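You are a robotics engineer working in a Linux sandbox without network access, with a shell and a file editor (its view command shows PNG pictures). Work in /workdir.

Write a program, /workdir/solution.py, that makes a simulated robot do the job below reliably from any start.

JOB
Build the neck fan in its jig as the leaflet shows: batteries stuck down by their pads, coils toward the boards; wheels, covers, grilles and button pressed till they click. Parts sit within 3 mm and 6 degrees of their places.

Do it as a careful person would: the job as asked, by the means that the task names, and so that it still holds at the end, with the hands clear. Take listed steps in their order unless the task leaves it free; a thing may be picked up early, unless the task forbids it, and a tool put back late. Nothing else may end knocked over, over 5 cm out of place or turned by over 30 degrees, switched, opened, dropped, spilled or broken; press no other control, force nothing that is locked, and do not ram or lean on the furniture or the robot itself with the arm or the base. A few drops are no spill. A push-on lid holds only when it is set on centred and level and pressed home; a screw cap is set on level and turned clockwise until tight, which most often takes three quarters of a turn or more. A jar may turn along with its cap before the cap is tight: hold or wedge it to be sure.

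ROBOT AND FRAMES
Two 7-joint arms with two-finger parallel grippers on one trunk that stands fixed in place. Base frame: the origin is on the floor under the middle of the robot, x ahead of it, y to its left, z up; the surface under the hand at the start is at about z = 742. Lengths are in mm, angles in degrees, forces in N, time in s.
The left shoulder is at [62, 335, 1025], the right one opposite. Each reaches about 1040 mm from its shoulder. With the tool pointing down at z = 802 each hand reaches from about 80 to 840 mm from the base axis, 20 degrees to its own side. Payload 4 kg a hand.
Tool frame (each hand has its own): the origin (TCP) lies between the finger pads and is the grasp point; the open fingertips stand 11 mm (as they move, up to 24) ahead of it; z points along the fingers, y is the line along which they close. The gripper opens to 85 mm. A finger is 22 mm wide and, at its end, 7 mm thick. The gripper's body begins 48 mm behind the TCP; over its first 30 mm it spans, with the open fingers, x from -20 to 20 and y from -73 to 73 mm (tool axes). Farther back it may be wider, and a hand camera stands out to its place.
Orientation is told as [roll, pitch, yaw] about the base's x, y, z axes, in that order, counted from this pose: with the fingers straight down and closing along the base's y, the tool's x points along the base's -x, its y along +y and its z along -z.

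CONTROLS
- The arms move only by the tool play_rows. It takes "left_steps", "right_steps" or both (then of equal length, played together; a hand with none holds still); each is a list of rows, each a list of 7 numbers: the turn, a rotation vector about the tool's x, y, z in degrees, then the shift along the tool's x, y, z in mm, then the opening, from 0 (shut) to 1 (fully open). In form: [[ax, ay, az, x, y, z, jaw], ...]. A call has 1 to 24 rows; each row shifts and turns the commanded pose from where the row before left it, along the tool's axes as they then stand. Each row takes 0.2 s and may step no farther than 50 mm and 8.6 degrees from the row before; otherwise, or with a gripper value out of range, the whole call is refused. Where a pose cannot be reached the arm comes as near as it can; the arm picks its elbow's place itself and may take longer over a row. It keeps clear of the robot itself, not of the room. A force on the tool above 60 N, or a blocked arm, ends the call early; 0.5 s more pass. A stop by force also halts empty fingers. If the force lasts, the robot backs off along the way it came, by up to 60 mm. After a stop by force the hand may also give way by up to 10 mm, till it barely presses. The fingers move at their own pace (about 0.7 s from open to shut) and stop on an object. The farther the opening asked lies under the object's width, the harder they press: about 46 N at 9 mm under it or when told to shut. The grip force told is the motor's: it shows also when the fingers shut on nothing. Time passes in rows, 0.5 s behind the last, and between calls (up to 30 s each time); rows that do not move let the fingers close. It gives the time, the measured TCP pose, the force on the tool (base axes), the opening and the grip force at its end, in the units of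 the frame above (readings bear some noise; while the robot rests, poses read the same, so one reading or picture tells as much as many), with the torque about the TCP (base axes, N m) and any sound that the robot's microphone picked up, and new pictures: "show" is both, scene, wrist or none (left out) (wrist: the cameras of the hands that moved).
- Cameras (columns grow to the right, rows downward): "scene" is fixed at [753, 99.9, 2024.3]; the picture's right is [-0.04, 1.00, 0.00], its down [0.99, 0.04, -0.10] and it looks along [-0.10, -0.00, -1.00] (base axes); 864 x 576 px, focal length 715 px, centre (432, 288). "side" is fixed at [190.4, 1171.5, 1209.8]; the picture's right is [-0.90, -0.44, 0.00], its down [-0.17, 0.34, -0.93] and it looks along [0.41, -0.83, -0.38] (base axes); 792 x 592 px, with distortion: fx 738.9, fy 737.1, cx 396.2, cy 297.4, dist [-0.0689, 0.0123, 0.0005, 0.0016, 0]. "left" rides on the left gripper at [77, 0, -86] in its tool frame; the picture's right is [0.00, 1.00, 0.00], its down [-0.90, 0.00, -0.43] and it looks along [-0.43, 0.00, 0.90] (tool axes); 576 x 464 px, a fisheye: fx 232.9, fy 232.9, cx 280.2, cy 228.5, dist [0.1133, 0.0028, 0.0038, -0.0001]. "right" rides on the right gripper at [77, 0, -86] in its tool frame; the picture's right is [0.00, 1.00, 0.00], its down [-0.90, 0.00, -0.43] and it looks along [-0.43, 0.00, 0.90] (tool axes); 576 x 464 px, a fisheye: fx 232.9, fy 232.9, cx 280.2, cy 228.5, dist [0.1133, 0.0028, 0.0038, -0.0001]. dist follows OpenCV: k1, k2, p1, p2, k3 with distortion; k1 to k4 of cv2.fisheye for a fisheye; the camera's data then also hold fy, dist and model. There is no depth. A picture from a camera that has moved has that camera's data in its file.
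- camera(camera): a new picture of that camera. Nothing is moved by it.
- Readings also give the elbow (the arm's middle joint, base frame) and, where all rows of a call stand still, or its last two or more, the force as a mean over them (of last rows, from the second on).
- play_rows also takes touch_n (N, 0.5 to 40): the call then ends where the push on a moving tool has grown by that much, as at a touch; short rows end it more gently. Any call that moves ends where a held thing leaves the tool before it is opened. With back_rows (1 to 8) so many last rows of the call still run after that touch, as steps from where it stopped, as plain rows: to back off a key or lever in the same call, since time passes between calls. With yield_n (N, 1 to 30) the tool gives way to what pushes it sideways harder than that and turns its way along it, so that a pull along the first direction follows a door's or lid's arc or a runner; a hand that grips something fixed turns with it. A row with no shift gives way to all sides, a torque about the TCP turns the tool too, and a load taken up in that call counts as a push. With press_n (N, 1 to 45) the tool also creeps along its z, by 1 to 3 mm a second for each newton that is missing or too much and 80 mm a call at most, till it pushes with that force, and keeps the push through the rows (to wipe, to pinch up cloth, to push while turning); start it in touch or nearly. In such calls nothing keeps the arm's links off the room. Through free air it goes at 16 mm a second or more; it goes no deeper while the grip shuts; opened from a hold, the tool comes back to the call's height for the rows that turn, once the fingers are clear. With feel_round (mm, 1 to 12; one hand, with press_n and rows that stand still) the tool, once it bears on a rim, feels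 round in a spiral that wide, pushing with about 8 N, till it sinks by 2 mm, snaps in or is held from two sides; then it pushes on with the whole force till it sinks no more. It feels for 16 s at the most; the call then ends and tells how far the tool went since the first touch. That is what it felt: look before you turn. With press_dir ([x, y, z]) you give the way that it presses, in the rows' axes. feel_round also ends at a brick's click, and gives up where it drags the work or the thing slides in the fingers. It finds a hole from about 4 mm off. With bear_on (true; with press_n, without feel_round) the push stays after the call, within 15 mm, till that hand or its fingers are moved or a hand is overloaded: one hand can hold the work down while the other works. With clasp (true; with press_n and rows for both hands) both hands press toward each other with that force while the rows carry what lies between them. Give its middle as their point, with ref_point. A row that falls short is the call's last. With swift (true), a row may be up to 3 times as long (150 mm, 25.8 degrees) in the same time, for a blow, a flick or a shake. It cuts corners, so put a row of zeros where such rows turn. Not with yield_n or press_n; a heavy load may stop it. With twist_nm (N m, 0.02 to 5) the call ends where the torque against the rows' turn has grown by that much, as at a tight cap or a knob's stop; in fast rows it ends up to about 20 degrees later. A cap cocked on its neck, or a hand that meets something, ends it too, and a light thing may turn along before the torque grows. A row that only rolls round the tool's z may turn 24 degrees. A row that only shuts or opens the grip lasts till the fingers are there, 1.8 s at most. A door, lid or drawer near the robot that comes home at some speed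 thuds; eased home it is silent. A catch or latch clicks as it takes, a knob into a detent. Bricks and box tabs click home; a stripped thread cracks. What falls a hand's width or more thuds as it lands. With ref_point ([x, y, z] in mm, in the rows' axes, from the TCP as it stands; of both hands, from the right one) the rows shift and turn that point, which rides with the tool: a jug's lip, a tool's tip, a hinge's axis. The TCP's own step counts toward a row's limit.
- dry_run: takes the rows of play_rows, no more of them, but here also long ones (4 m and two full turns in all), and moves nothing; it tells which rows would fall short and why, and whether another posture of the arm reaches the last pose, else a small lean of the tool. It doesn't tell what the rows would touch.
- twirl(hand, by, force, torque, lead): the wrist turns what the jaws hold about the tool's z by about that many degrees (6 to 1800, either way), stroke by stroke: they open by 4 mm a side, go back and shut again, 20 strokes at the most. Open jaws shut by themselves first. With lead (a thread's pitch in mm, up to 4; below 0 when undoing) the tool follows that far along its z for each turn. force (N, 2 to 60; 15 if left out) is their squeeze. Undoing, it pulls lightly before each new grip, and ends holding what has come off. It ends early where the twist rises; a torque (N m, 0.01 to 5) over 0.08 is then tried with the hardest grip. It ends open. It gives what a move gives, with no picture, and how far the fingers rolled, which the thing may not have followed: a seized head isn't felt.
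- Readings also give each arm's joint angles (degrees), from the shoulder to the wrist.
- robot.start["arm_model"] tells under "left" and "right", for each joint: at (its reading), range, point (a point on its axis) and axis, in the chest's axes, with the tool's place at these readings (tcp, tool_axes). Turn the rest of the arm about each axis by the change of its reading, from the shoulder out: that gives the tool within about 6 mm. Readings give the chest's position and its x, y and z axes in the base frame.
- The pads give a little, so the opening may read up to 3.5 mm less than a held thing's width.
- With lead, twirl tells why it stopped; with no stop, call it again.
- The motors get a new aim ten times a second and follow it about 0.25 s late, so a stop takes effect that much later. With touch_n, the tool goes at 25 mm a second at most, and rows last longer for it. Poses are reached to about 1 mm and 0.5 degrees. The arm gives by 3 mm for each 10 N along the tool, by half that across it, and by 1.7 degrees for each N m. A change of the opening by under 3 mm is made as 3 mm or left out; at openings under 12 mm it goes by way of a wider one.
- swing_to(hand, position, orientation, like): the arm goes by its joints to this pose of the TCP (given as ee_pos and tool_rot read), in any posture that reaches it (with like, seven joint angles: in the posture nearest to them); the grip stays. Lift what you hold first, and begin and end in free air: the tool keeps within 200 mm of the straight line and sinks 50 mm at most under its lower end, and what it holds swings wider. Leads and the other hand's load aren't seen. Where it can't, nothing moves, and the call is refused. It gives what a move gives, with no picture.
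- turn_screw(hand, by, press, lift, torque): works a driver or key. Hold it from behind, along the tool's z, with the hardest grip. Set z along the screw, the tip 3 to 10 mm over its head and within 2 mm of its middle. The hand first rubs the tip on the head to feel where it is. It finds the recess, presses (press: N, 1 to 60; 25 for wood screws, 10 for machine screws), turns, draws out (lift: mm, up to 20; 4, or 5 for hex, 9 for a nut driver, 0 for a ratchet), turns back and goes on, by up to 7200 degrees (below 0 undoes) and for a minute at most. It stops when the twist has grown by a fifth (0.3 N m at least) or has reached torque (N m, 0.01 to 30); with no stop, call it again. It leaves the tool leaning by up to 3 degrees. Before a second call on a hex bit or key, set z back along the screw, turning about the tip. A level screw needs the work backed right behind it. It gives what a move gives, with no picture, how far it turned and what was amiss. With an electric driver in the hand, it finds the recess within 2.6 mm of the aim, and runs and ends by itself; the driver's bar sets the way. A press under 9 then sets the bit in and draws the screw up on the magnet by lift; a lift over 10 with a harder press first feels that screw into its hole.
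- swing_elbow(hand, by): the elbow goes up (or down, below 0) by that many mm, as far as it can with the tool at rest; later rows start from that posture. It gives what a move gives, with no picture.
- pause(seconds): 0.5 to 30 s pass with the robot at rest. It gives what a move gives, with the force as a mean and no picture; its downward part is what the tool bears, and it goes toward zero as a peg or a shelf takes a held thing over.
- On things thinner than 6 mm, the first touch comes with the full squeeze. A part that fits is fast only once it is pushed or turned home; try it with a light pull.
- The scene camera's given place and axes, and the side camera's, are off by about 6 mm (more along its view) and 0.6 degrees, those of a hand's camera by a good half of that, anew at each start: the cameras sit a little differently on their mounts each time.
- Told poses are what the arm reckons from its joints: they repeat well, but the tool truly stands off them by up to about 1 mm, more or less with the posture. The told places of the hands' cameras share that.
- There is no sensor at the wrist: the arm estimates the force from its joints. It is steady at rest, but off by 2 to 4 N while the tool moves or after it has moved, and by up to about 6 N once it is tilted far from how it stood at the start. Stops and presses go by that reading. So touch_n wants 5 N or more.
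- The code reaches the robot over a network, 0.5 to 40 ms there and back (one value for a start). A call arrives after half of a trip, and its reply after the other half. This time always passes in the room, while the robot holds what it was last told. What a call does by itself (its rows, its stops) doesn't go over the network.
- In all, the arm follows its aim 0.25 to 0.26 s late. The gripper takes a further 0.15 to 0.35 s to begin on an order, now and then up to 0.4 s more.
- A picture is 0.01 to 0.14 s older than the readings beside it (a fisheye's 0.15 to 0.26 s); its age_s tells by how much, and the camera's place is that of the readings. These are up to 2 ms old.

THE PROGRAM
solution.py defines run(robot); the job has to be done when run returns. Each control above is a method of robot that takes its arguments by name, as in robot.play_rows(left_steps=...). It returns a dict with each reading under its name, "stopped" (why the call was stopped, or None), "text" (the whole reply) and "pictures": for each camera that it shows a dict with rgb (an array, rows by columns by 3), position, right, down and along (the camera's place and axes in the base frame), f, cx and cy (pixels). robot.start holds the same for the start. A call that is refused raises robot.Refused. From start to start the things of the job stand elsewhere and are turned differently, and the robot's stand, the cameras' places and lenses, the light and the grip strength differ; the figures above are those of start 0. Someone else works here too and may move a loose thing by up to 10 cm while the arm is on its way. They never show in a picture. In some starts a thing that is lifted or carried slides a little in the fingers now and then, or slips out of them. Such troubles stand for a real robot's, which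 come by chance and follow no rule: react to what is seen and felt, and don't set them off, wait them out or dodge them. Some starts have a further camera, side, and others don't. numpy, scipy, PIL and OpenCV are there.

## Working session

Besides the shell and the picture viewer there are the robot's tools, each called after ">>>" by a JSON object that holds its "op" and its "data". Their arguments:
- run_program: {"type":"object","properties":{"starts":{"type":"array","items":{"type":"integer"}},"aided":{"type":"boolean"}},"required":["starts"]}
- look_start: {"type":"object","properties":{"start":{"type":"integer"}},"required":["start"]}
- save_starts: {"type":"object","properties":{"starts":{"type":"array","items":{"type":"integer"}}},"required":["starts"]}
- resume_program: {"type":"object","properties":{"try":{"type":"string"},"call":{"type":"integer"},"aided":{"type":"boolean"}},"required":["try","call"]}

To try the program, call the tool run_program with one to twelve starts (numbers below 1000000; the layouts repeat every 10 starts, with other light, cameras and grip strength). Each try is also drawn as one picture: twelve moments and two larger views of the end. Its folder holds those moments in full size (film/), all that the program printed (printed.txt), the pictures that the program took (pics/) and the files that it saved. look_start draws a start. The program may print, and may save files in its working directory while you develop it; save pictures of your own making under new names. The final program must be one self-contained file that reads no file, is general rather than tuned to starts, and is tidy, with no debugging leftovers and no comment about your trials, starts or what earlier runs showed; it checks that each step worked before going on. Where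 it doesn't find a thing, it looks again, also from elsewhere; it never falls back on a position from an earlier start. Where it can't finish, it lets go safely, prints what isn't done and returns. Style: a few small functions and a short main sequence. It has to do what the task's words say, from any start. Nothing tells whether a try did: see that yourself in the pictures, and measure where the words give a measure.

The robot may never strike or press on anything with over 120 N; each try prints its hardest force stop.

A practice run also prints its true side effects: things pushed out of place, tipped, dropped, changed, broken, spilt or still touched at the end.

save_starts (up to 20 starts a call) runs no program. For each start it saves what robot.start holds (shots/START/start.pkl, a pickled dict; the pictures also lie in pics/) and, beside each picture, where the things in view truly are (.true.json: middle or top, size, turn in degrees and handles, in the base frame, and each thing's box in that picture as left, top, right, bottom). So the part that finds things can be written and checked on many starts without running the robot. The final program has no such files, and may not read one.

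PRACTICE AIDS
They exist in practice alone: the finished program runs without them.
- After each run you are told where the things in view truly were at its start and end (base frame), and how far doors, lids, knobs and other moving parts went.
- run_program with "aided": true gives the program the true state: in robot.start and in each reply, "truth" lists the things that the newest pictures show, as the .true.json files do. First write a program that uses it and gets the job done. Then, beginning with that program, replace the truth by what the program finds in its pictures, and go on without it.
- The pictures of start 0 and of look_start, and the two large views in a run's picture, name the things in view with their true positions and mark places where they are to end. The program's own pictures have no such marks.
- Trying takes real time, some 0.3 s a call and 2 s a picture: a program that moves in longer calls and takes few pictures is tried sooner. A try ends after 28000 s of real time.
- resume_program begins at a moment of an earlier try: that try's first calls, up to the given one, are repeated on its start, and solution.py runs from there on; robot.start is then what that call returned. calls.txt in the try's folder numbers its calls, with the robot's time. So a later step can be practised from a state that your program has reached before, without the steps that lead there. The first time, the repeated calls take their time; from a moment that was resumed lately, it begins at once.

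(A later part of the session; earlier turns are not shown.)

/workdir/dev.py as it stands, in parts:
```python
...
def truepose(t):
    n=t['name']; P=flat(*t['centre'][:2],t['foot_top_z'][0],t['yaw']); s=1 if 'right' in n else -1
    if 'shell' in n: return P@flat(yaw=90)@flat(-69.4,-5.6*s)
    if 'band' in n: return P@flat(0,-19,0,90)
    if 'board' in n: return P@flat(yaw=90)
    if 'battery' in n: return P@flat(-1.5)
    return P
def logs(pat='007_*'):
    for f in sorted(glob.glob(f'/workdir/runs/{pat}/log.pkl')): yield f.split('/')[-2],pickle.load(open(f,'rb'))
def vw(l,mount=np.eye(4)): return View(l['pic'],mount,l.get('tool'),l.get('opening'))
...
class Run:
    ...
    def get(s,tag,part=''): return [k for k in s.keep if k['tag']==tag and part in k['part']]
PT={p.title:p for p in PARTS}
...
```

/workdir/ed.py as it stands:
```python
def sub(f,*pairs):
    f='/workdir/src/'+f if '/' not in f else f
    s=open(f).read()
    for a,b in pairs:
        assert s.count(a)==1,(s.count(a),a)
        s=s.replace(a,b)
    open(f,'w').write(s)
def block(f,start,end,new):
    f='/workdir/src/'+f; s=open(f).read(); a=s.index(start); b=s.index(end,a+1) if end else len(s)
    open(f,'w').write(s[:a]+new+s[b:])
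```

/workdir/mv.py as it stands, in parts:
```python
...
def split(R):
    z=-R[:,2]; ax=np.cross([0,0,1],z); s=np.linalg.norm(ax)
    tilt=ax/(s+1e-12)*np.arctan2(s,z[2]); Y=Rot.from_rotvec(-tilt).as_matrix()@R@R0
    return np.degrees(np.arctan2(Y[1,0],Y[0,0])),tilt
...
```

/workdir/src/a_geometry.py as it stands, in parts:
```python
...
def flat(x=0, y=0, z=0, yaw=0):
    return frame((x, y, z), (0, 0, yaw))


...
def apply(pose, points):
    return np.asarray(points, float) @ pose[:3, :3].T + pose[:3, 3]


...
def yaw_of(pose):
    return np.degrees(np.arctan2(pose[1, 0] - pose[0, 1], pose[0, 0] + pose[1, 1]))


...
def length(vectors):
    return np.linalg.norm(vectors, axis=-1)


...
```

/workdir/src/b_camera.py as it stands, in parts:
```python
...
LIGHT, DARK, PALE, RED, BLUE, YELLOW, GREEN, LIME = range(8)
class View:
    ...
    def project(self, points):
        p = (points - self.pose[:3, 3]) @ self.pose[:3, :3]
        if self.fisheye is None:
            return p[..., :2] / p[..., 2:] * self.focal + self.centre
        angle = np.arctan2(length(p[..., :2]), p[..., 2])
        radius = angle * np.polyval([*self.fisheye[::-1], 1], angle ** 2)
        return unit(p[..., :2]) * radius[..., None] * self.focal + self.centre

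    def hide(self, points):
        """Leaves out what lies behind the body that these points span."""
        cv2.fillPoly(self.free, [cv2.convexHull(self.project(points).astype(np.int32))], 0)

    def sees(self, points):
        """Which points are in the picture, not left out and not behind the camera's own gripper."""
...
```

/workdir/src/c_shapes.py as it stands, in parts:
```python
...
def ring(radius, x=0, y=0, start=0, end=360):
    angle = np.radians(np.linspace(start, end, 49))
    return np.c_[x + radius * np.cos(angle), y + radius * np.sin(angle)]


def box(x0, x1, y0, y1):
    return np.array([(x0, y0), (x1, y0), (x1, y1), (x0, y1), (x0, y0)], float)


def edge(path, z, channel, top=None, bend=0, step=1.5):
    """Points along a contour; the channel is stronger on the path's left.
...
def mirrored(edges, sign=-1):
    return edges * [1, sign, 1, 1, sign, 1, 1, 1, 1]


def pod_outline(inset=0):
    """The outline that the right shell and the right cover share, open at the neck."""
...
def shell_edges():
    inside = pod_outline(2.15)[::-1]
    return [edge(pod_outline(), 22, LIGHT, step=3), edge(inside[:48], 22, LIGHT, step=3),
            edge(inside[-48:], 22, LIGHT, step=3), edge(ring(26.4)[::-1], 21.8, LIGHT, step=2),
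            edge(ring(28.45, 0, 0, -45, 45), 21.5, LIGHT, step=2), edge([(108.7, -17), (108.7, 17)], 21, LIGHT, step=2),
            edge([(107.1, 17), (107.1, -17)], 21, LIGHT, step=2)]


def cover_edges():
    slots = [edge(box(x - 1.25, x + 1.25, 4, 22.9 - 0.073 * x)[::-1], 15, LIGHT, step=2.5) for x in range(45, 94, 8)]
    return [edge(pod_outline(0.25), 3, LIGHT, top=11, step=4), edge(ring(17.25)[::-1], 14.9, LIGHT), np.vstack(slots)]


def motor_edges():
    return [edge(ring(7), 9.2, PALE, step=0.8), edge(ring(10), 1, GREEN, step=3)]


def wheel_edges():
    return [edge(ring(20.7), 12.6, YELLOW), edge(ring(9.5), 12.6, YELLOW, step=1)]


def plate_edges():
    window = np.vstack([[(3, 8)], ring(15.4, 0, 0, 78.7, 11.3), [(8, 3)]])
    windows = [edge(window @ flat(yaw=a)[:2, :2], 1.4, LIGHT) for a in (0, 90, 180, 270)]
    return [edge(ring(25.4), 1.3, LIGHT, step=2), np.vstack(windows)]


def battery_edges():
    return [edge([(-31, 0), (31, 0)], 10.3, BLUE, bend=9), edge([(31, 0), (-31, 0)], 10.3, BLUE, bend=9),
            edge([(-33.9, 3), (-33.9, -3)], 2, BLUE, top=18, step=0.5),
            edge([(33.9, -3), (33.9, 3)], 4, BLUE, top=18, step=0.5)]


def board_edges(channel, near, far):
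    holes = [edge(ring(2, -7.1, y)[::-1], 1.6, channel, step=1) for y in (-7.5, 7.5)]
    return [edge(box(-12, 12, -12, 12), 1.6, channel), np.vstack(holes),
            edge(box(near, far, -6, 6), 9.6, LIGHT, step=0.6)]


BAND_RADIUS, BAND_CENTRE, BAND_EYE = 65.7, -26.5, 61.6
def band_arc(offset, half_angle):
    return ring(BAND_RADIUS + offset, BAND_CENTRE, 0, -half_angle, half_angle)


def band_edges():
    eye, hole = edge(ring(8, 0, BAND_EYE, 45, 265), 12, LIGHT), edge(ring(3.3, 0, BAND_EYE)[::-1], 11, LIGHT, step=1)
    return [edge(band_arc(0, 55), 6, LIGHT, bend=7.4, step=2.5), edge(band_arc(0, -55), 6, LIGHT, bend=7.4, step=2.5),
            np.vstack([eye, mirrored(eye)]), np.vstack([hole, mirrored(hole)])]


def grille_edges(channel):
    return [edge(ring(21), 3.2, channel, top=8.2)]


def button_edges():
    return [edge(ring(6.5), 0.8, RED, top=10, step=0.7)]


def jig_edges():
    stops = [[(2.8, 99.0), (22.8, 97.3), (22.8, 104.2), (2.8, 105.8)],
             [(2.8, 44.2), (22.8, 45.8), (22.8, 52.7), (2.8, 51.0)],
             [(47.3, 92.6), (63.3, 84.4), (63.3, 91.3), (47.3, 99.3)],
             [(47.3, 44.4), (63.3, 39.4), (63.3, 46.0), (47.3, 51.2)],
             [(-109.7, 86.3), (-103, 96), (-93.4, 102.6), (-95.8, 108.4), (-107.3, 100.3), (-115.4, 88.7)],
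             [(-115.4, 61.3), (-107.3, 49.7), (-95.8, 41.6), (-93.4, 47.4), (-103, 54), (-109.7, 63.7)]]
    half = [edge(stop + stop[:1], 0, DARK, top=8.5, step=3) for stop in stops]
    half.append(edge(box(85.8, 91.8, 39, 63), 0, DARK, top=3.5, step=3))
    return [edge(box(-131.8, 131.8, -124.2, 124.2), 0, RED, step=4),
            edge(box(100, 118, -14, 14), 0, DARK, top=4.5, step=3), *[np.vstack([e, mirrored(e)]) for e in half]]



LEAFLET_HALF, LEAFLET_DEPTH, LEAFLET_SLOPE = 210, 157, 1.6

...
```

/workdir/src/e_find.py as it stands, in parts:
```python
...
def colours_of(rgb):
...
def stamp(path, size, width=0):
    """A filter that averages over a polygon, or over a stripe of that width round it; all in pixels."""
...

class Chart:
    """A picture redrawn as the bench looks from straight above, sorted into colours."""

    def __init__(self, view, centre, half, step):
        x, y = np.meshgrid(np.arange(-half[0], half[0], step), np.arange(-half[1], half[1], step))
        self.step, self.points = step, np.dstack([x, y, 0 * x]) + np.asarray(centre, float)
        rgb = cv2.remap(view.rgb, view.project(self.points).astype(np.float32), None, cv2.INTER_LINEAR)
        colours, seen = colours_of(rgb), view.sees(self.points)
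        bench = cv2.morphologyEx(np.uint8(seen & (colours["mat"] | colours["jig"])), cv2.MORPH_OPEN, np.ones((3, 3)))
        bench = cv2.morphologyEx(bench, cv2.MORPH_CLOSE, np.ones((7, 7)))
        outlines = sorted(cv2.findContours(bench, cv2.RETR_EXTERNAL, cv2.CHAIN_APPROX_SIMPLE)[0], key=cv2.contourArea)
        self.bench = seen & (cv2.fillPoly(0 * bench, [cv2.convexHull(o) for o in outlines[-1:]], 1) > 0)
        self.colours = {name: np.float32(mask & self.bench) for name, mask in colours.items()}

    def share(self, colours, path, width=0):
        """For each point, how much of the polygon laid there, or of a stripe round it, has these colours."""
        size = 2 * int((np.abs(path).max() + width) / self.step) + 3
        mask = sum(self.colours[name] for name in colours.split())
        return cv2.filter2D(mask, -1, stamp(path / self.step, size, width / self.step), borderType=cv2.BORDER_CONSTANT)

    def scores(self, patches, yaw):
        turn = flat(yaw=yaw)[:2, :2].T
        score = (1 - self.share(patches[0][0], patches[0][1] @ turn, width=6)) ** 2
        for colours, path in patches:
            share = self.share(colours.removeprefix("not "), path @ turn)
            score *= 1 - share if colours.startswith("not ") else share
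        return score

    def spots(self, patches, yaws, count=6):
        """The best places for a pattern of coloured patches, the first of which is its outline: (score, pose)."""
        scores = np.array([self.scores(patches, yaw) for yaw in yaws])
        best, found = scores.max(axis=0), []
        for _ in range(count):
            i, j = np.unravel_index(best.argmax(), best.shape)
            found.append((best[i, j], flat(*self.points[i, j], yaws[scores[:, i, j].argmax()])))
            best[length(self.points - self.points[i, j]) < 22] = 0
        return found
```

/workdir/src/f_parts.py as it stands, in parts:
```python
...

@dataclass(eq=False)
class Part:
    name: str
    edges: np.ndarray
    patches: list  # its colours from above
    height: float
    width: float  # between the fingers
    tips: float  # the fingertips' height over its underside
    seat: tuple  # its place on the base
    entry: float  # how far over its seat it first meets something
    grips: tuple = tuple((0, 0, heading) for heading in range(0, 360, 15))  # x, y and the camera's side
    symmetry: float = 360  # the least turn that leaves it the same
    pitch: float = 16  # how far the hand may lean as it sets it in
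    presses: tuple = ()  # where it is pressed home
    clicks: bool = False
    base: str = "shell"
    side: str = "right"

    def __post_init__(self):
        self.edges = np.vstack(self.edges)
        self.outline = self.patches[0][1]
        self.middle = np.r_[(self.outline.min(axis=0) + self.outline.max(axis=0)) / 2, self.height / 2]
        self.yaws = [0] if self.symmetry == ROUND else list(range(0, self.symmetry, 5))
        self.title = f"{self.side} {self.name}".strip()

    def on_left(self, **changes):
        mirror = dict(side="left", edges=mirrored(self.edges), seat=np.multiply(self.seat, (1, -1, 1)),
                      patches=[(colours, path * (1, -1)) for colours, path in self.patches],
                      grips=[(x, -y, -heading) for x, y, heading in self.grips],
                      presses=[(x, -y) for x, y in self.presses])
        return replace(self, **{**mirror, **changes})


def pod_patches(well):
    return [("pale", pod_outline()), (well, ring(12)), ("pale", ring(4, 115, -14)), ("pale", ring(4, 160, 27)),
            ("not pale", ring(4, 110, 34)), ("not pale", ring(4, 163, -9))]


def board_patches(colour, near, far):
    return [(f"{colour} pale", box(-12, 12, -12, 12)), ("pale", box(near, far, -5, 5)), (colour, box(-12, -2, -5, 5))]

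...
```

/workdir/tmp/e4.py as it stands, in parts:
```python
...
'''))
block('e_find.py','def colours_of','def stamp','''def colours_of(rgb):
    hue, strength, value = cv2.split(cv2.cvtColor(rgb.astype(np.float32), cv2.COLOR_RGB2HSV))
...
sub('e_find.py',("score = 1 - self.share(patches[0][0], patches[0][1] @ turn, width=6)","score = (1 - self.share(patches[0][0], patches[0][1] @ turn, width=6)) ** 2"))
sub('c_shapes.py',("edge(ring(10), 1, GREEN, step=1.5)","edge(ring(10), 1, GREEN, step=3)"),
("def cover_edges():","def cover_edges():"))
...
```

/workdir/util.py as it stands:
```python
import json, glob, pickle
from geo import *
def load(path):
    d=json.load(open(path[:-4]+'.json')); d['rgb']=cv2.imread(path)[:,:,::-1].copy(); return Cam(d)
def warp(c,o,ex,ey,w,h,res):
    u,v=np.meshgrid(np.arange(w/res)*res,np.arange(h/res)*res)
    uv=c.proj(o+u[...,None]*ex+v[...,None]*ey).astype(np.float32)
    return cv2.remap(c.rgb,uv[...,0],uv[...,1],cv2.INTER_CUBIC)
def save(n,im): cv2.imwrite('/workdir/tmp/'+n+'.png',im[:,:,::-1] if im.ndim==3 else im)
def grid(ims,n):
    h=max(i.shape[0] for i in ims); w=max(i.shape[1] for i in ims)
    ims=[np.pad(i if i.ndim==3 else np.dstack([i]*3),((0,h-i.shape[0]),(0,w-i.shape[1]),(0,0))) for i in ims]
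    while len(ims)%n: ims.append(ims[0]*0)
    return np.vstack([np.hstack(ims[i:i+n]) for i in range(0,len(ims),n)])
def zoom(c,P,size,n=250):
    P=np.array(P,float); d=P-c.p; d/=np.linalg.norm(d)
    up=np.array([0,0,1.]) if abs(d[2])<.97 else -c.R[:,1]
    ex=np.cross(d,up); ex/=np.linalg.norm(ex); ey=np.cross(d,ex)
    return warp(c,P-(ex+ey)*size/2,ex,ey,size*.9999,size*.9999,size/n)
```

View /workdir/tmp/a.png

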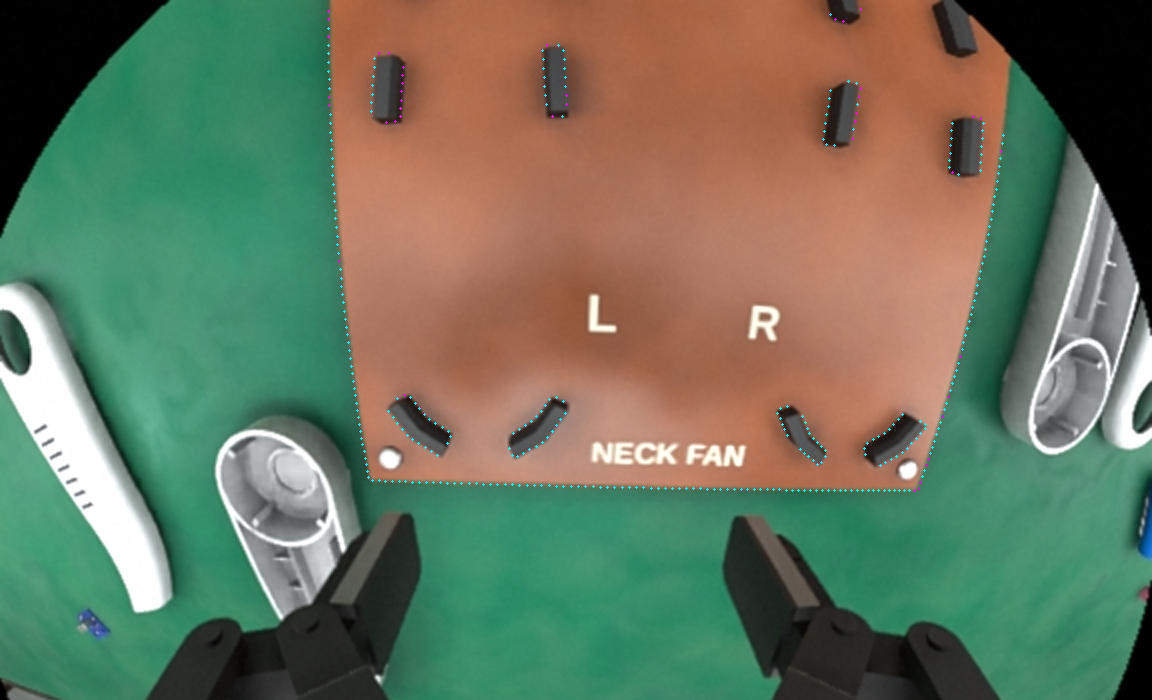

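```bash
cd /workdir && cat tmp/q6.py && python3 - <<'EOF'
from ed import *
block('c_shapes.py','def jig_edges','LEAFLET_HALF, LEAFLET_DEPTH','''def jig_edges():
    stops = [[(3.2, 99.4), (22.8, 97.8), (22.8, 104.3), (3.1, 105.9)],
             [(3.1, 44.0), (22.9, 45.6), (22.9, 52.0), (3.1, 50.4)],
             [(47.2, 92.4), (63.0, 84.6), (63.0, 91.9), (47.2, 99.2)],
             [(47.2, 44.2), (63.1, 38.9), (63.1, 45.8), (47.2, 50.7)],
             [(-109.4, 86.6), (-103.0, 96.1), (-93.6, 102.6), (-95.9, 108.4), (-107.7, 100.6), (-115.4, 89.0)],
             [(-115.5, 61.0), (-107.7, 49.1), (-95.9, 41.4), (-93.6, 47.2), (-103.1, 53.7), (-109.6, 63.2)]]
    half = [edge(stop + stop[:1], 0, DARK, top=9.1, step=3) for stop in stops]
    half.append(edge(box(85.9, 91.1, 39.1, 62.8), 0, DARK, top=4.3, step=3))
    return [edge(box(-131.8, 132.7, -124.6, 124.6), 0, RED, step=4),
            edge(box(100.2, 118, -13.8, 13.8), 0, DARK, top=5.7, step=3), *[np.vstack([e, mirrored(e)]) for e in half]]


''')
sub('c_shapes.py',('edge(ring(7), 9.2, PALE, step=0.8), edge(ring(10), 1, GREEN, step=3)','edge(ring(7), 9.2, LIGHT, step=0.8), edge(ring(9.7), 1, DARK, step=3)'),
 ('edge(ring(20.7), 12.6, YELLOW), edge(ring(9.5), 12.6, YELLOW, step=1)','edge(ring(20.7), 13.2, YELLOW), edge(ring(9.5), 13.2, YELLOW, step=1)'),
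 ('[:2, :2], 1.4, LIGHT)','[:2, :2], 2, LIGHT)'),('edge(ring(25.4), 1.3,','edge(ring(25.4), 1.9,'),('return edges\n','return edges\n\n'))
EOF
```

```text
import sys; sys.path.insert(0,'/workdir')
from dev import *
import time
M=pickle.load(open('tmp/cal007.pkl','rb'))
po=pod_outline(); fl=np.array([1,-1]); A=np.arange(0,360,5)
K={'right bare shell':([('pale',po),('pale',ring(14))],A,18,shell_edges()),'left bare shell':([('pale',po*fl),('pale',ring(14))],A,18,[mirrored(e) for e in shell_edges()]),
'right shell cover':([('pale',po),('not pale',ring(13))],A,12,cover_edges()),'left shell cover':([('pale',po*fl),('not pale',ring(13))],A,12,[mirrored(e) for e in cover_edges()]),
'blower motor':([('pale',ring(7)),('not lime',ring(15))],[0],9,motor_edges()),
'blower wheel':([('yellow',ring(20.5))],[0],11,wheel_edges()),
'window plate':([('pale',ring(25.4)),('not pale',ring(3,8.3,8.3)),('not pale',ring(3,-8.3,-8.3))],A[:18],2,plate_edges()),
'padded battery':([('blue',box(-34,34,-9,9))],A[:36],11,battery_edges()),
'control board':([('lime pale',box(-12,12,-12,12)),('pale',box(2,8,-5,5)),('not pale',box(-12,-3,-12,12))],A,5,board_edges(LIME,.8,9.4)),
'charging board':([('navy pale',box(-12,12,-12,12)),('pale',box(1,6.5,-5,5)),('navy',box(-12,-3,-12,12))],A,5,board_edges(BLUE,1,6.5)),
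'neck band':([('pale',np.vstack([band_arc(7,72),band_arc(-7,-72)]))],A,8,band_edges()),
'blue intake grille':([('blue',ring(21))],[0],8,grille_edges(BLUE)),
'red grille':([('red',ring(21))],[0],8,grille_edges(RED)),'button':([('red',ring(6.5))],[0],8,button_edges())}
D=list(logs())
for n in K:
    if sys.argv[1:] and not any(a in n for a in sys.argv[1:]): continue
    P,Y,z,E=K[n]; a=[];b=[];c=[]; t0=time.time()
    for name,L in D:
        m=M[name]; T=L[0]['truth']; Z=m['jig'][2,3]-12
        S=vw(L[0],m['scene']); ch=Chart(S,(650,100,Z+z),(450,800),2)
        lf=cv2.convexHull(S.project(apply(m['leaflet'],[(x,y,zz) for y in(-213,213) for x,zz in((-3,0),(160,256),(230,0))])).astype(np.int32))
        hid=cv2.remap(cv2.fillPoly(np.zeros(S.rgb.shape[:2],np.uint8),[lf],1),S.project(ch.points).astype(np.float32),None,0)
        for k in ch.colours: ch.colours[k]*=1-hid
        tp=[truepose(t) for t in T if t['name']==n]
        sp=ch.spots(P,Y); ok=[any(length((p-q)[:2,3])<14 for q in tp) for s,p in sp] if tp else [1,0,0,0,0,0]
        far=[all(length((p-q)[:2,3])>40 for q in tp or [sp[0][1]]) for s,p in sp]
        g=[s for (s,p),o in zip(sp,ok) if o]
        a.append('%2d/%2d'%(100*min(g) if len(g)>=max(len(tp),1) else 0,100*max([0]+[s for (s,p),o in zip(sp,far) if o])))
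        for l in L:
            if l['tag']==n or (l['tag'],n) in(('blower motor','control board'),('control board','blower motor')) or ('shell' in n and l['tag']==n.replace('right','left')):
                v=vw(l,m[l['hand']]); q=min([truepose(t) for t in T if t['name']==l['tag']],key=lambda q:length(q[:3,3]-apply(l['tool'],(60,0,80))))
                s,p=Chart(v,q[:3,3]+[0,0,z],(190,190) if 'shell' in n else (80,80) if n[:3] in('nec','pad') else (40,40),2 if 'shell' in n else 1).spots(P,Y,1)[0]
                f,sh=fit(np.vstack(E),[v],raised(p,-z),[5,5,1,.5,.5,8 if len(Y)>1 else .01],(8,5,3,2))
                if l['tag']==n: b.append((s,sh,length((f-q)[:2,3]),abs((yaw_of(f)-yaw_of(q)+len(Y)*2.5)%(len(Y)*5)-len(Y)*2.5)))
                else: c.append((s,sh))
    b=np.array(b or [[0]*4]); print(f'{n:18}',*a,'| min',b.min(0)[:2],'max',b.max(0)[2:],'rival',np.max(c,0) if c else '',round(time.time()-t0),flush=True)
```

```bash
cd /workdir && cp -r src tmp/src_v1 && python3 - <<'EOF'
from ed import *
block('e_find.py','class Chart',None,'''class Chart:
    """A picture redrawn as the bench looks from straight above, sorted into colours."""

    def __init__(self, view, centre, half, step):
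        x, y = np.meshgrid(np.arange(-half[0], half[0], step), np.arange(-half[1], half[1], step))
        self.view, self.step, self.points = view, step, np.dstack([x, y, 0 * x]) + np.asarray(centre, float)
        self.pixels = view.project(self.points).astype(np.float32)
        colours, seen = colours_of(self.redraw(view.rgb)), view.sees(self.points)
        bench = cv2.morphologyEx(np.uint8(seen & (colours["mat"] | colours["jig"])), cv2.MORPH_OPEN, np.ones((3, 3)))
        bench = cv2.morphologyEx(bench, cv2.MORPH_CLOSE, np.ones((7, 7)))
        outlines = sorted(cv2.findContours(bench, cv2.RETR_EXTERNAL, cv2.CHAIN_APPROX_SIMPLE)[0], key=cv2.contourArea)
        self.bench = seen & (cv2.fillPoly(0 * bench, [cv2.convexHull(o) for o in outlines[-1:]], 1) > 0)
        self.colours = {name: np.float32(mask & self.bench) for name, mask in colours.items()}

    def redraw(self, image):
        return cv2.remap(image, self.pixels, None, cv2.INTER_LINEAR)

    def share(self, colours, path, width=0):
        """For each point, how much of the polygon laid there, or of a stripe round it, has these colours."""
        size = 2 * int((np.abs(path).max() + width) / self.step) + 3
        mask = sum(self.colours[name] for name in colours.split())
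        return cv2.filter2D(mask, -1, stamp(path / self.step, size, width / self.step), borderType=cv2.BORDER_CONSTANT)

    def falls(self, channel):
        """Where a channel falls steeply, for each of 24 directions."""
        along_y, along_x = np.gradient(-self.redraw(self.view.channels[channel]))
        steep = np.hypot(along_x, along_y)
        drops = [along_x * float(x) + along_y * float(y) for x, y in ring(1)[:-1:2]]
        return [cv2.dilate(np.clip(drop / 6 - 0.4, 0, 1) * (drop > 0.87 * steep), np.ones((DIL, DIL))) for drop in drops]

    def spots(self, colours, outline, edges, yaws, count=5):
        """The best places for a shape of these colours, with this outline and these edges: (score, pose)."""
        edges = edges[::len(edges) // 80 + 1]
        falls = {channel: self.falls(int(channel)) for channel in set(edges[:, 8])}

        def score(turn):
            cells, normals = np.round(apply(turn, edges[:, :3]) / self.step).astype(int), apply(turn, edges[:, 3:6])
            ways = np.round(np.arctan2(normals[:, 1], normals[:, 0]) * 12 / np.pi).astype(int)
            found = sum(np.roll(falls[c][way], -cell[:2], (1, 0)) for c, way, cell in zip(edges[:, 8], ways, cells))
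            path = outline @ turn[:2, :2].T
            return ((found / len(edges)) ** 2 * np.minimum(self.share(colours, path) / 0.7, 1)
                    * (1 - 0.7 * self.share(colours, path, width=6)))

        scores = np.array([score(flat(yaw=yaw)) for yaw in yaws])
        best, spots = scores.max(axis=0), []
        for _ in range(count):
            i, j = np.unravel_index(best.argmax(), best.shape)
            spots.append((best[i, j], flat(*self.points[i, j], yaws[scores[:, i, j].argmax()])))
            best[length(self.points - self.points[i, j]) < 25] = 0
        return spots
DIL=1

''')
block('f_parts.py','@dataclass(eq=False)',None,'''@dataclass(eq=False)
class Part:
    name: str
    colours: str
    outline: np.ndarray
    edges: np.ndarray
    height: float
    width: float  # between the fingers
    tips: float  # the fingertips' height over its underside
    seat: tuple  # its place on the base
    entry: float  # how far over its seat it first meets something
    grips: tuple = tuple((0, 0, heading) for heading in range(0, 360, 15))  # x, y and the camera's side
    symmetry: float = 360  # the least turn that leaves it the same
    pitch: float = 16  # how far the hand may lean as it sets it in
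    presses: tuple = ()  # where it is pressed home
    clicks: bool = False
    base: str = "shell"
    side: str = "right"

    def __post_init__(self):
        self.edges = np.vstack(self.edges)
        self.middle = np.r_[(self.outline.min(axis=0) + self.outline.max(axis=0)) / 2, self.edges[:, 2].mean()]
        self.body = np.array([(x, y, z) for x, y in self.outline for z in (0, self.height)])
        self.yaws = [0] if self.symmetry == ROUND else list(range(0, self.symmetry, 3))
        self.title = f"{self.side} {self.name}".strip()

    def on_left(self, **changes):
        mirror = dict(side="left", outline=self.outline * (1, -1), edges=mirrored(self.edges),
                      seat=np.multiply(self.seat, (1, -1, 1)), presses=[(x, -y) for x, y in self.presses],
                      grips=[(x, -y, -heading) for x, y, heading in self.grips])
        return replace(self, **{**mirror, **changes})


def band_grips():
    return [(BAND_CENTRE + BAND_RADIUS * np.cos(np.radians(a)), BAND_RADIUS * np.sin(np.radians(a)), a + side)
            for a, side in ((0, 90), (0, -90), (-22, 90), (22, -90))]


ROUND = 1
SHELL = Part("shell", "pale", pod_outline(), shell_edges(), height=22, width=52, tips=7, seat=(-82.4, -75, 0), entry=9,
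             grips=((57, 0, 0), (57, 0, 180)), base="jig")
MOTOR = Part("motor", "pale", ring(7), motor_edges(), height=13.6, width=14, tips=3, seat=(0, 0, 2.2), entry=3,
             symmetry=ROUND, pitch=8)
WHEEL = Part("wheel", "yellow", ring(20.5), wheel_edges(), height=13.2, width=41.4, tips=7.2, seat=(0, 0, 5.2),
             entry=12, symmetry=ROUND, pitch=0, presses=((0, 0),), clicks=True)
PLATE = Part("window plate", "pale", ring(25.4), plate_edges(), height=9.6, width=13, tips=3.7, seat=(0, 0, 18.7),
             entry=3.5, symmetry=90)
BATTERY = Part("battery", "blue", box(-34, 34, -9, 9), battery_edges(), height=19.3, width=18, tips=7.5,
               seat=(65.6, 0, 2), entry=6, grips=((0, 0, 0), (0, 0, 180)), pitch=8, presses=((0, 0),))
BOARD = Part("board", "lime pale", box(-12, 12, -12, 12), board_edges(LIME, 0.8, 9.4), height=9.6, width=8.6, tips=5,
             seat=(124.1, 3, 9.7), entry=5, grips=((5.1, 1.5, 90), (5.1, 1.5, -90)), pitch=8)
BAND = Part("neck band", "pale", np.vstack([band_arc(7, 72), band_arc(-7, -72)]), band_edges(), height=12, width=14,
            tips=2, seat=(70, 0, 5.5), entry=13, grips=band_grips(), base="jig", side="")
COVER = Part("cover", "pale", pod_outline(), cover_edges(), height=15, width=51.5, tips=4.5, seat=(0, 0, 19), entry=4,
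             grips=((66, 0, 0), (66, 0, 180)), presses=((70, 0), (30, 0), (145, 9)), clicks=True)
BUTTON = Part("button", "red", ring(6.5), button_edges(), height=10, width=13, tips=4.5, seat=(123.5, 3, 15), entry=4,
              symmetry=ROUND, presses=((0, 0),), clicks=True, base="cover")
GRILLE = Part("grille", "red", ring(21), grille_edges(RED), height=9, width=42, tips=3.5, seat=(0, 0, 11.8), entry=4,
              symmetry=ROUND, pitch=8, presses=((0, 0),), clicks=True, base="cover")
PARTS = [SHELL, SHELL.on_left(), MOTOR, MOTOR.on_left(), WHEEL, WHEEL.on_left(), PLATE, PLATE.on_left(),
         BATTERY, BATTERY.on_left(), BOARD,
         BOARD.on_left(colours="navy pale", edges=board_edges(BLUE, 1, 6.5), width=5.5,
                       grips=((3.75, -1.5, 90), (3.75, -1.5, -90))),
         BAND, COVER, COVER.on_left(), BUTTON, GRILLE, GRILLE.on_left(colours="blue", edges=grille_edges(BLUE))]

''')
EOF
cat > tmp/q9.py <<'EOF'
import sys; sys.path.insert(0,'/workdir')
import dev
from dev import *
import time
dev.DIL=int(sys.argv[1])
M=pickle.load(open('tmp/cal007.pkl','rb'))
K={'right bare shell':'right shell','left bare shell':'left shell','right shell cover':'right cover','left shell cover':'left cover','blower motor':'right motor','blower wheel':'right wheel','window plate':'right window plate','padded battery':'right battery','control board':'right board','charging board':'left board','neck band':'neck band','blue intake grille':'left grille','red grille':'right grille','button':'right button'}
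D=list(logs())
for n in K:
    if sys.argv[2:] and not any(a in n for a in sys.argv[2:]): continue
    pt=PT[K[n]]; z=pt.middle[2]; a=[];b=[];c=[]; t0=time.time(); A=(pt.colours,pt.outline,pt.edges,pt.yaws); sym=180 if 'batt' in n else pt.symmetry
    for name,L in D:
        m=M[name]; T=L[0]['truth']; Z=m['jig'][2,3]-12
        S=vw(L[0],m['scene']); S.hide(apply(m['leaflet'],[(x,y,zz) for y in(-213,213) for x,zz in((-3,0),(160,256),(230,0))])); ch=Chart(S,(650,100,Z+z),(450,800),2)
        tp=[truepose(t) for t in T if t['name']==n]
        sp=ch.spots(*A); ok=[any(length((p-q)[:2,3])<14 and abs((yaw_of(p)-yaw_of(q)+sym/2)%sym-sym/2)<15 for q in tp) for s,p in sp] if tp else [1,0,0,0,0,0]
        far=[all(length((p-q)[:2,3])>40 for q in tp or [sp[0][1]]) for s,p in sp]
        g=[s for (s,p),o in zip(sp,ok) if o]
        a.append('%2d/%2d'%(min(99,100*min(g)) if len(g)>=max(len(tp),1) else 0,100*max([0]+[s for (s,p),o in zip(sp,far) if o])))
        for l in L:
            if l['tag']==n:
                v=vw(l,m[l['hand']]); q=min([truepose(t) for t in T if t['name']==l['tag']],key=lambda q:length(q[:3,3]-apply(l['tool'],(60,0,80))))
                half=70+length(pt.outline-pt.middle[:2]).max(); cc=apply(q,pt.middle)
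                s,p=Chart(v,cc,(half,half),half/100).spots(*A,1)[0]
                b.append((s,length(apply(p,pt.middle)[:2]-cc[:2]),abs((yaw_of(p)-yaw_of(q)+sym/2)%sym-sym/2)))
    b=np.array(b or [[0]*3]); print(f'{n:18}',*a,'| min',b.min(0)[:1],'max',b.max(0)[1:],round(time.time()-t0),flush=True)
EOF
python3 tmp/q9.py 1 > tmp/o1.txt & python3 tmp/q9.py 3 > tmp/o3.txt; wait; cat tmp/o1.txt; echo; cat tmp/o3.txt
```

```text
right bare shell   30/25 29/26 32/30 39/24 37/24 23/16 34/27 47/25 34/25 41/29 | min [0.39] max [2.24 2.  ] 66
left bare shell    39/27 32/22 34/24 34/23 34/25 18/18 44/23 35/31 27/22 44/35 | min [0.44] max [3.29 3.  ] 65
right shell cover  59/29 69/29 72/28 73/27 79/28 56/23 72/27 78/27 68/28 78/29 | min [0.65] max [1.88 2.  ] 63
left shell cover   65/28 68/28 64/29 66/29 70/30 43/23 62/28 61/29 67/30 68/28 | min [0.76] max [1.75 3.  ] 64
blower motor       51/43 49/35 47/33 55/51 55/30 46/47 51/45 53/37 50/41 55/31 | min [0.53] max [2.18 0.  ] 2
blower wheel       64/ 0 75/ 0 65/ 0 76/ 0 58/ 0  0/ 0 79/ 0 62/ 0 52/ 1 52/ 0 | min [0.97] max [2.02 0.  ] 2
window plate       68/18 71/17 79/17 76/17 75/19 43/19 77/19 71/20 82/18 80/18 | min [0.8] max [2.7 4. ] 15
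padded battery     23/ 0 21/ 0 20/ 0 25/ 0 24/ 0  0/ 0 20/ 0 23/ 0 23/ 0 26/ 0 | min [0.15] max [ 9.05 14.  ] 57
control board      26/ 7 20/ 8 28/ 6 34/ 9 27/ 7 14/ 9 20/ 8 28/ 8 27/ 7 23/ 8 | min [0.6] max [2.61 4.  ] 43
charging board     39/17 40/ 9 43/ 9 46/11 33/18 13/ 9 46/11 41/19 35/13 37/21 | min [0.79] max [1.94 4.  ] 44
neck band          26/ 9 25/ 8 34/ 8 27/ 9 27/ 8  0/ 9 25/ 9 25/ 7 22/ 9 19/ 7 | min [0.14] max [6.51 6.  ] 57
blue intake grille 90/ 9 96/ 8 95/ 6 82/ 8 91/ 8  0/ 7 95/ 9 89/ 7 98/ 9 90/10 | min [0.91] max [1.29 0.  ] 2
red grille         99/12 99/11 98/11 98/11 99/14 98/12 99/12 98/10 99/11 98/13 | min [0] max [0 0] 1
button             76/14 97/16 93/18 62/19 95/18 93/20 95/24 94/17 97/27 90/26 | min [0] max [0 0] 1

right bare shell   73/59 77/54 67/56 64/53 83/55 59/41 65/59 85/59 82/54 85/62 | min [0.85] max [2.8 2. ] 66
left bare shell    81/55 74/57 84/56 68/47 69/61 42/46 82/52 82/63 72/59 78/60 | min [0.84] max [2.64 3.  ] 65
right shell cover  81/32 92/31 90/31 94/33 94/38 72/30 87/32 91/39 91/34 88/33 | min [0.92] max [2.62 2.  ] 63
left shell cover   92/30 92/38 91/32 78/31 86/33 61/28 88/30 79/37 85/31 91/34 | min [0.93] max [2.47 3.  ] 65
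blower motor        0/67 51/66  0/59 59/68 63/62 50/53  0/61 54/62 57/68 69/63 | min [0.53] max [68.32  0.  ] 2
blower wheel       82/ 1 94/ 1 88/ 0 85/ 0 83/ 1  0/ 1 93/ 1 86/ 1 87/ 1 82/ 1 | min [0.97] max [2.02 0.  ] 2
window plate       90/30 94/30 92/35 94/29 94/35 58/28  0/38 94/33 94/32 96/31 | min [0.9] max [2.7 8. ] 15
padded battery     66/ 0 37/ 0 57/ 0 51/ 0 54/ 0  0/ 0 41/ 0 48/ 0 54/ 0 56/ 0 | min [0.35] max [7.44 7.  ] 57
control board      48/17  0/24 50/19 57/19  0/22 29/18 37/17 55/18 49/20 52/24 | min [0.83] max [2.61 3.  ] 44
charging board     73/27 69/25 75/20  0/29 70/28  0/20 72/24 69/30 66/28  0/31 | min [0.99] max [1.94 4.  ] 44
neck band          75/28 60/29 72/30 68/27 63/27  0/20 64/34 61/28 64/28 52/32 | min [0.25] max [8.35 5.  ] 56
blue intake grille 97/17 96/13 95/11 82/13 91/14  0/13 95/14 89/15 98/14 90/16 | min [0.91] max [1.29 0.  ] 2
red grille         99/17 99/15 98/16 98/27 99/15 98/16 99/20 98/14 99/20 98/17 | min [0] max [0 0] 1
button             76/33 97/26 93/29 62/30 95/27 93/25 95/30 94/23 97/33 90/39 | min [0] max [0 0] 1
```

```bash
cd /workdir && python3 - <<'EOF'
from ed import *
sub('e_find.py',('''        return [cv2.dilate(np.clip(drop / 6 - 0.4, 0, 1) * (drop > 0.87 * steep), np.ones((DIL, DIL))) for drop in drops]
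''','''        marks = [np.clip(drop / 6 - 0.4, 0, 1) * (drop > 0.87 * steep) for drop in drops]
        return [0.4 * mark + 0.6 * cv2.dilate(mark, np.ones((3, 3))) for mark in marks]
'''),('DIL=1\n',''),
('''        falls = {channel''','''        points = (edges[:, :3] + edges[:, 3:6] * edges[:, 7:8]) / self.step
        falls = {channel'''),('np.round(apply(turn, edges[:, :3]) / self.step)','np.round(apply(turn, points))'))
sub('c_shapes.py',('edge(ring(7), 9.2, LIGHT, step=0.8), edge(ring(9.7), 1, DARK, step=3)','edge(ring(7), 9.2, LIGHT, step=0.8)'))
EOF
python3 tmp/q9.py 1 shell motor > tmp/o1.txt & python3 tmp/q9.py 3 plate batt board band > tmp/o3.txt; wait; cat tmp/o1.txt tmp/o3.txt; python3 - <<'EOF'
from dev import *
M=pickle.load(open('tmp/cal007.pkl','rb')); m=M['007_start16']; L=list(logs('007_start16'))[0][1]
S=vw(L[0],m['scene']); S.hide(apply(m['leaflet'],[(x,y,zz) for y in(-213,213) for x,zz in((-3,0),(160,256),(230,0))]))
save('a',(S.rgb*(0.6+.4*S.free[...,None])).astype(np.uint8))
EOF
```

```text
right bare shell   52/43 55/41 52/42 53/39 62/39 39/27 52/45 69/43 60/41 65/45 | min [0.66] max [2.8 2. ] 69
left bare shell    60/40 55/39 60/41 52/36 53/42 31/32 65/36 61/49 52/41 63/48 | min [0.67] max [3.29 3.  ] 65
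right shell cover  71/29 80/29 83/29 85/29 86/28 64/23 81/28 86/27 81/29 84/29 | min [0.79] max [1.88 2.  ] 67
left shell cover   79/28 79/29 78/29 72/29 79/30 53/24 74/28 69/29 75/30 78/28 | min [0.87] max [2.47 3.  ] 68
blower motor       95/82 93/79 85/83 96/87 98/79 86/97 96/84 98/78 93/79 98/76 | min [0.98] max [2.18 0.  ] 2
window plate       81/20 81/18 87/19 86/18 86/21 52/20 85/20 82/20 90/19 89/18 | min [0.85] max [2.7 3. ] 16
padded battery     86/ 0 87/ 0 89/ 0 84/ 0 87/ 0  0/ 0 88/ 0 88/ 0 88/ 0 83/ 0 | min [0.77] max [2.35 4.  ] 59
control board      38/11 29/15 39/13 46/12 42/15 21/13 29/10 42/11 38/12 38/14 | min [0.74] max [2.61 4.  ] 44
charging board     57/22 53/15 61/15 60/20 51/22  0/13 60/18 53/24 47/19 55/25 | min [0.9] max [1.94 4.  ] 44
neck band          91/17 90/14 94/14 88/15 80/15  0/19 86/19 87/13 86/15 89/14 | min [0.79] max [3.21 3.  ] 57
```

View /workdir/tmp/a.png

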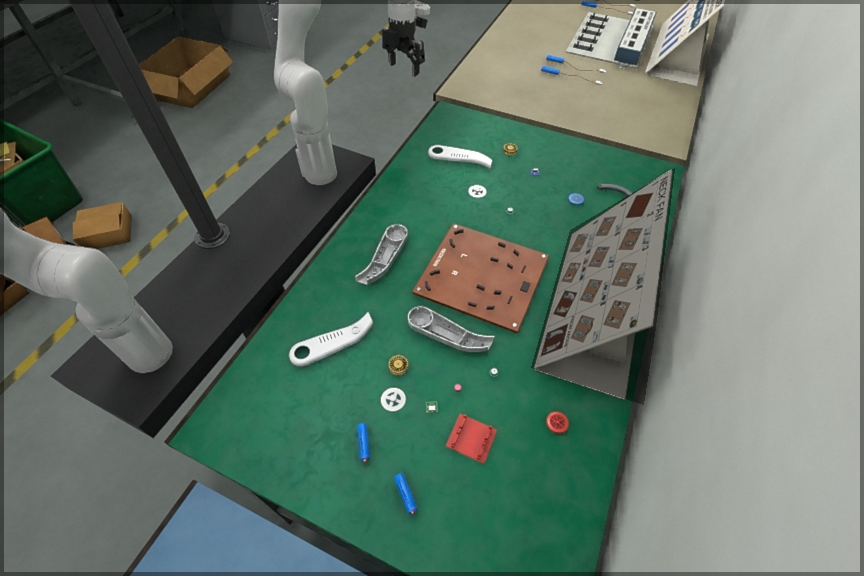

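```bash
cd /workdir && cat >> dev.py <<'EOF'
TN={'shell':'bare shell','cover':'shell cover','band':'band','plate':'plate'}
def truth_near(r,k,P):
    T=r.pics[k['views'][-1][0]].get('truth') or []; nm=k['part'].split()[-1]
    c=[(truepose(t),t) for t in T if TN.get(nm,nm) in t['name']]
    return min(c,key=lambda c:length((c[0]-P)[:3,3])) if c else (None,None)
EOF
python3 - <<'EOF'
from dev import *
for run in ('008_*','010_start12'):
    r=Run(run)
    for k in r.get('held'):
        if len(k['views'])>1:
            tool=k['views'][-1][2]; P=tool@k['extra']; Q,t=truth_near(r,k,P)
            if t: print(run,k['part'],(Q-P)[:3,3]@tool[:3,:3],t['tilt'])
EOF
tail -n +150 runs/008_start17/out.txt | grep -B3 -A1 STOP | cut -c1-150; sed -n '624,633p' runs/010_start12/calls.txt
```

```text
008_* right shell [-3.93 -0.69  4.42] 1
008_* left shell [0.21 0.94 1.8 ] 0
008_* right motor [-1.14  0.06 -0.69] 1
008_* left motor [ 0.61 -0.29  1.22] 0
008_* right wheel [-2.26  0.34  1.81] 0
008_* left wheel [-0.11  0.3   2.8 ] 0
008_* right window plate [-2.02  0.35  0.81] 0
010_start12 right shell [ 0.5  -0.77  1.6 ] 1
010_start12 left shell [-4.02 -1.01  3.4 ] 1
010_start12 right motor [-0.22 -0.36  1.33] 2
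010_start12 left motor [-0.21 -0.18  0.92] 0
010_start12 right wheel [-0.74  0.54  1.59] 2
010_start12 left wheel [ 0.18 -0.26  1.6 ] 0
010_start12 right window plate [-0.42  0.21  2.11] 2
[529 772s]   grasp right turn 0 cost 0.12 0.12 [  0.82 505.63 761.99   0.    -0.     4.71]
[531 775s]   last look [-0.25 -0.49 -0.18  0.   -0.   -0.05] 0.98
[543 785s]   grip 13.3 34.1 [-0.36  0.07 -0.08 -0.3   0.4   0.29] [-2.6  0.4  0.5]
[545 789s]   STOP stopped in row 13 (right hand): the held thing left the tool; the commanded pose is now the measured one
[547 791s]   TROUBLE stopped in row 13 (right hand): the held thing left the tool; the commanded pose is now the measured one
624 820.9 s play_rows
625 821.6 s play_rows
626 822.7 s play_rows
627 823.8 s play_rows
628 827.2 s play_rows
629 828.2 s pause
630 828.2 s camera
631 829.6 s play_rows
632 830.7 s play_rows
633 831.8 s play_rows
```

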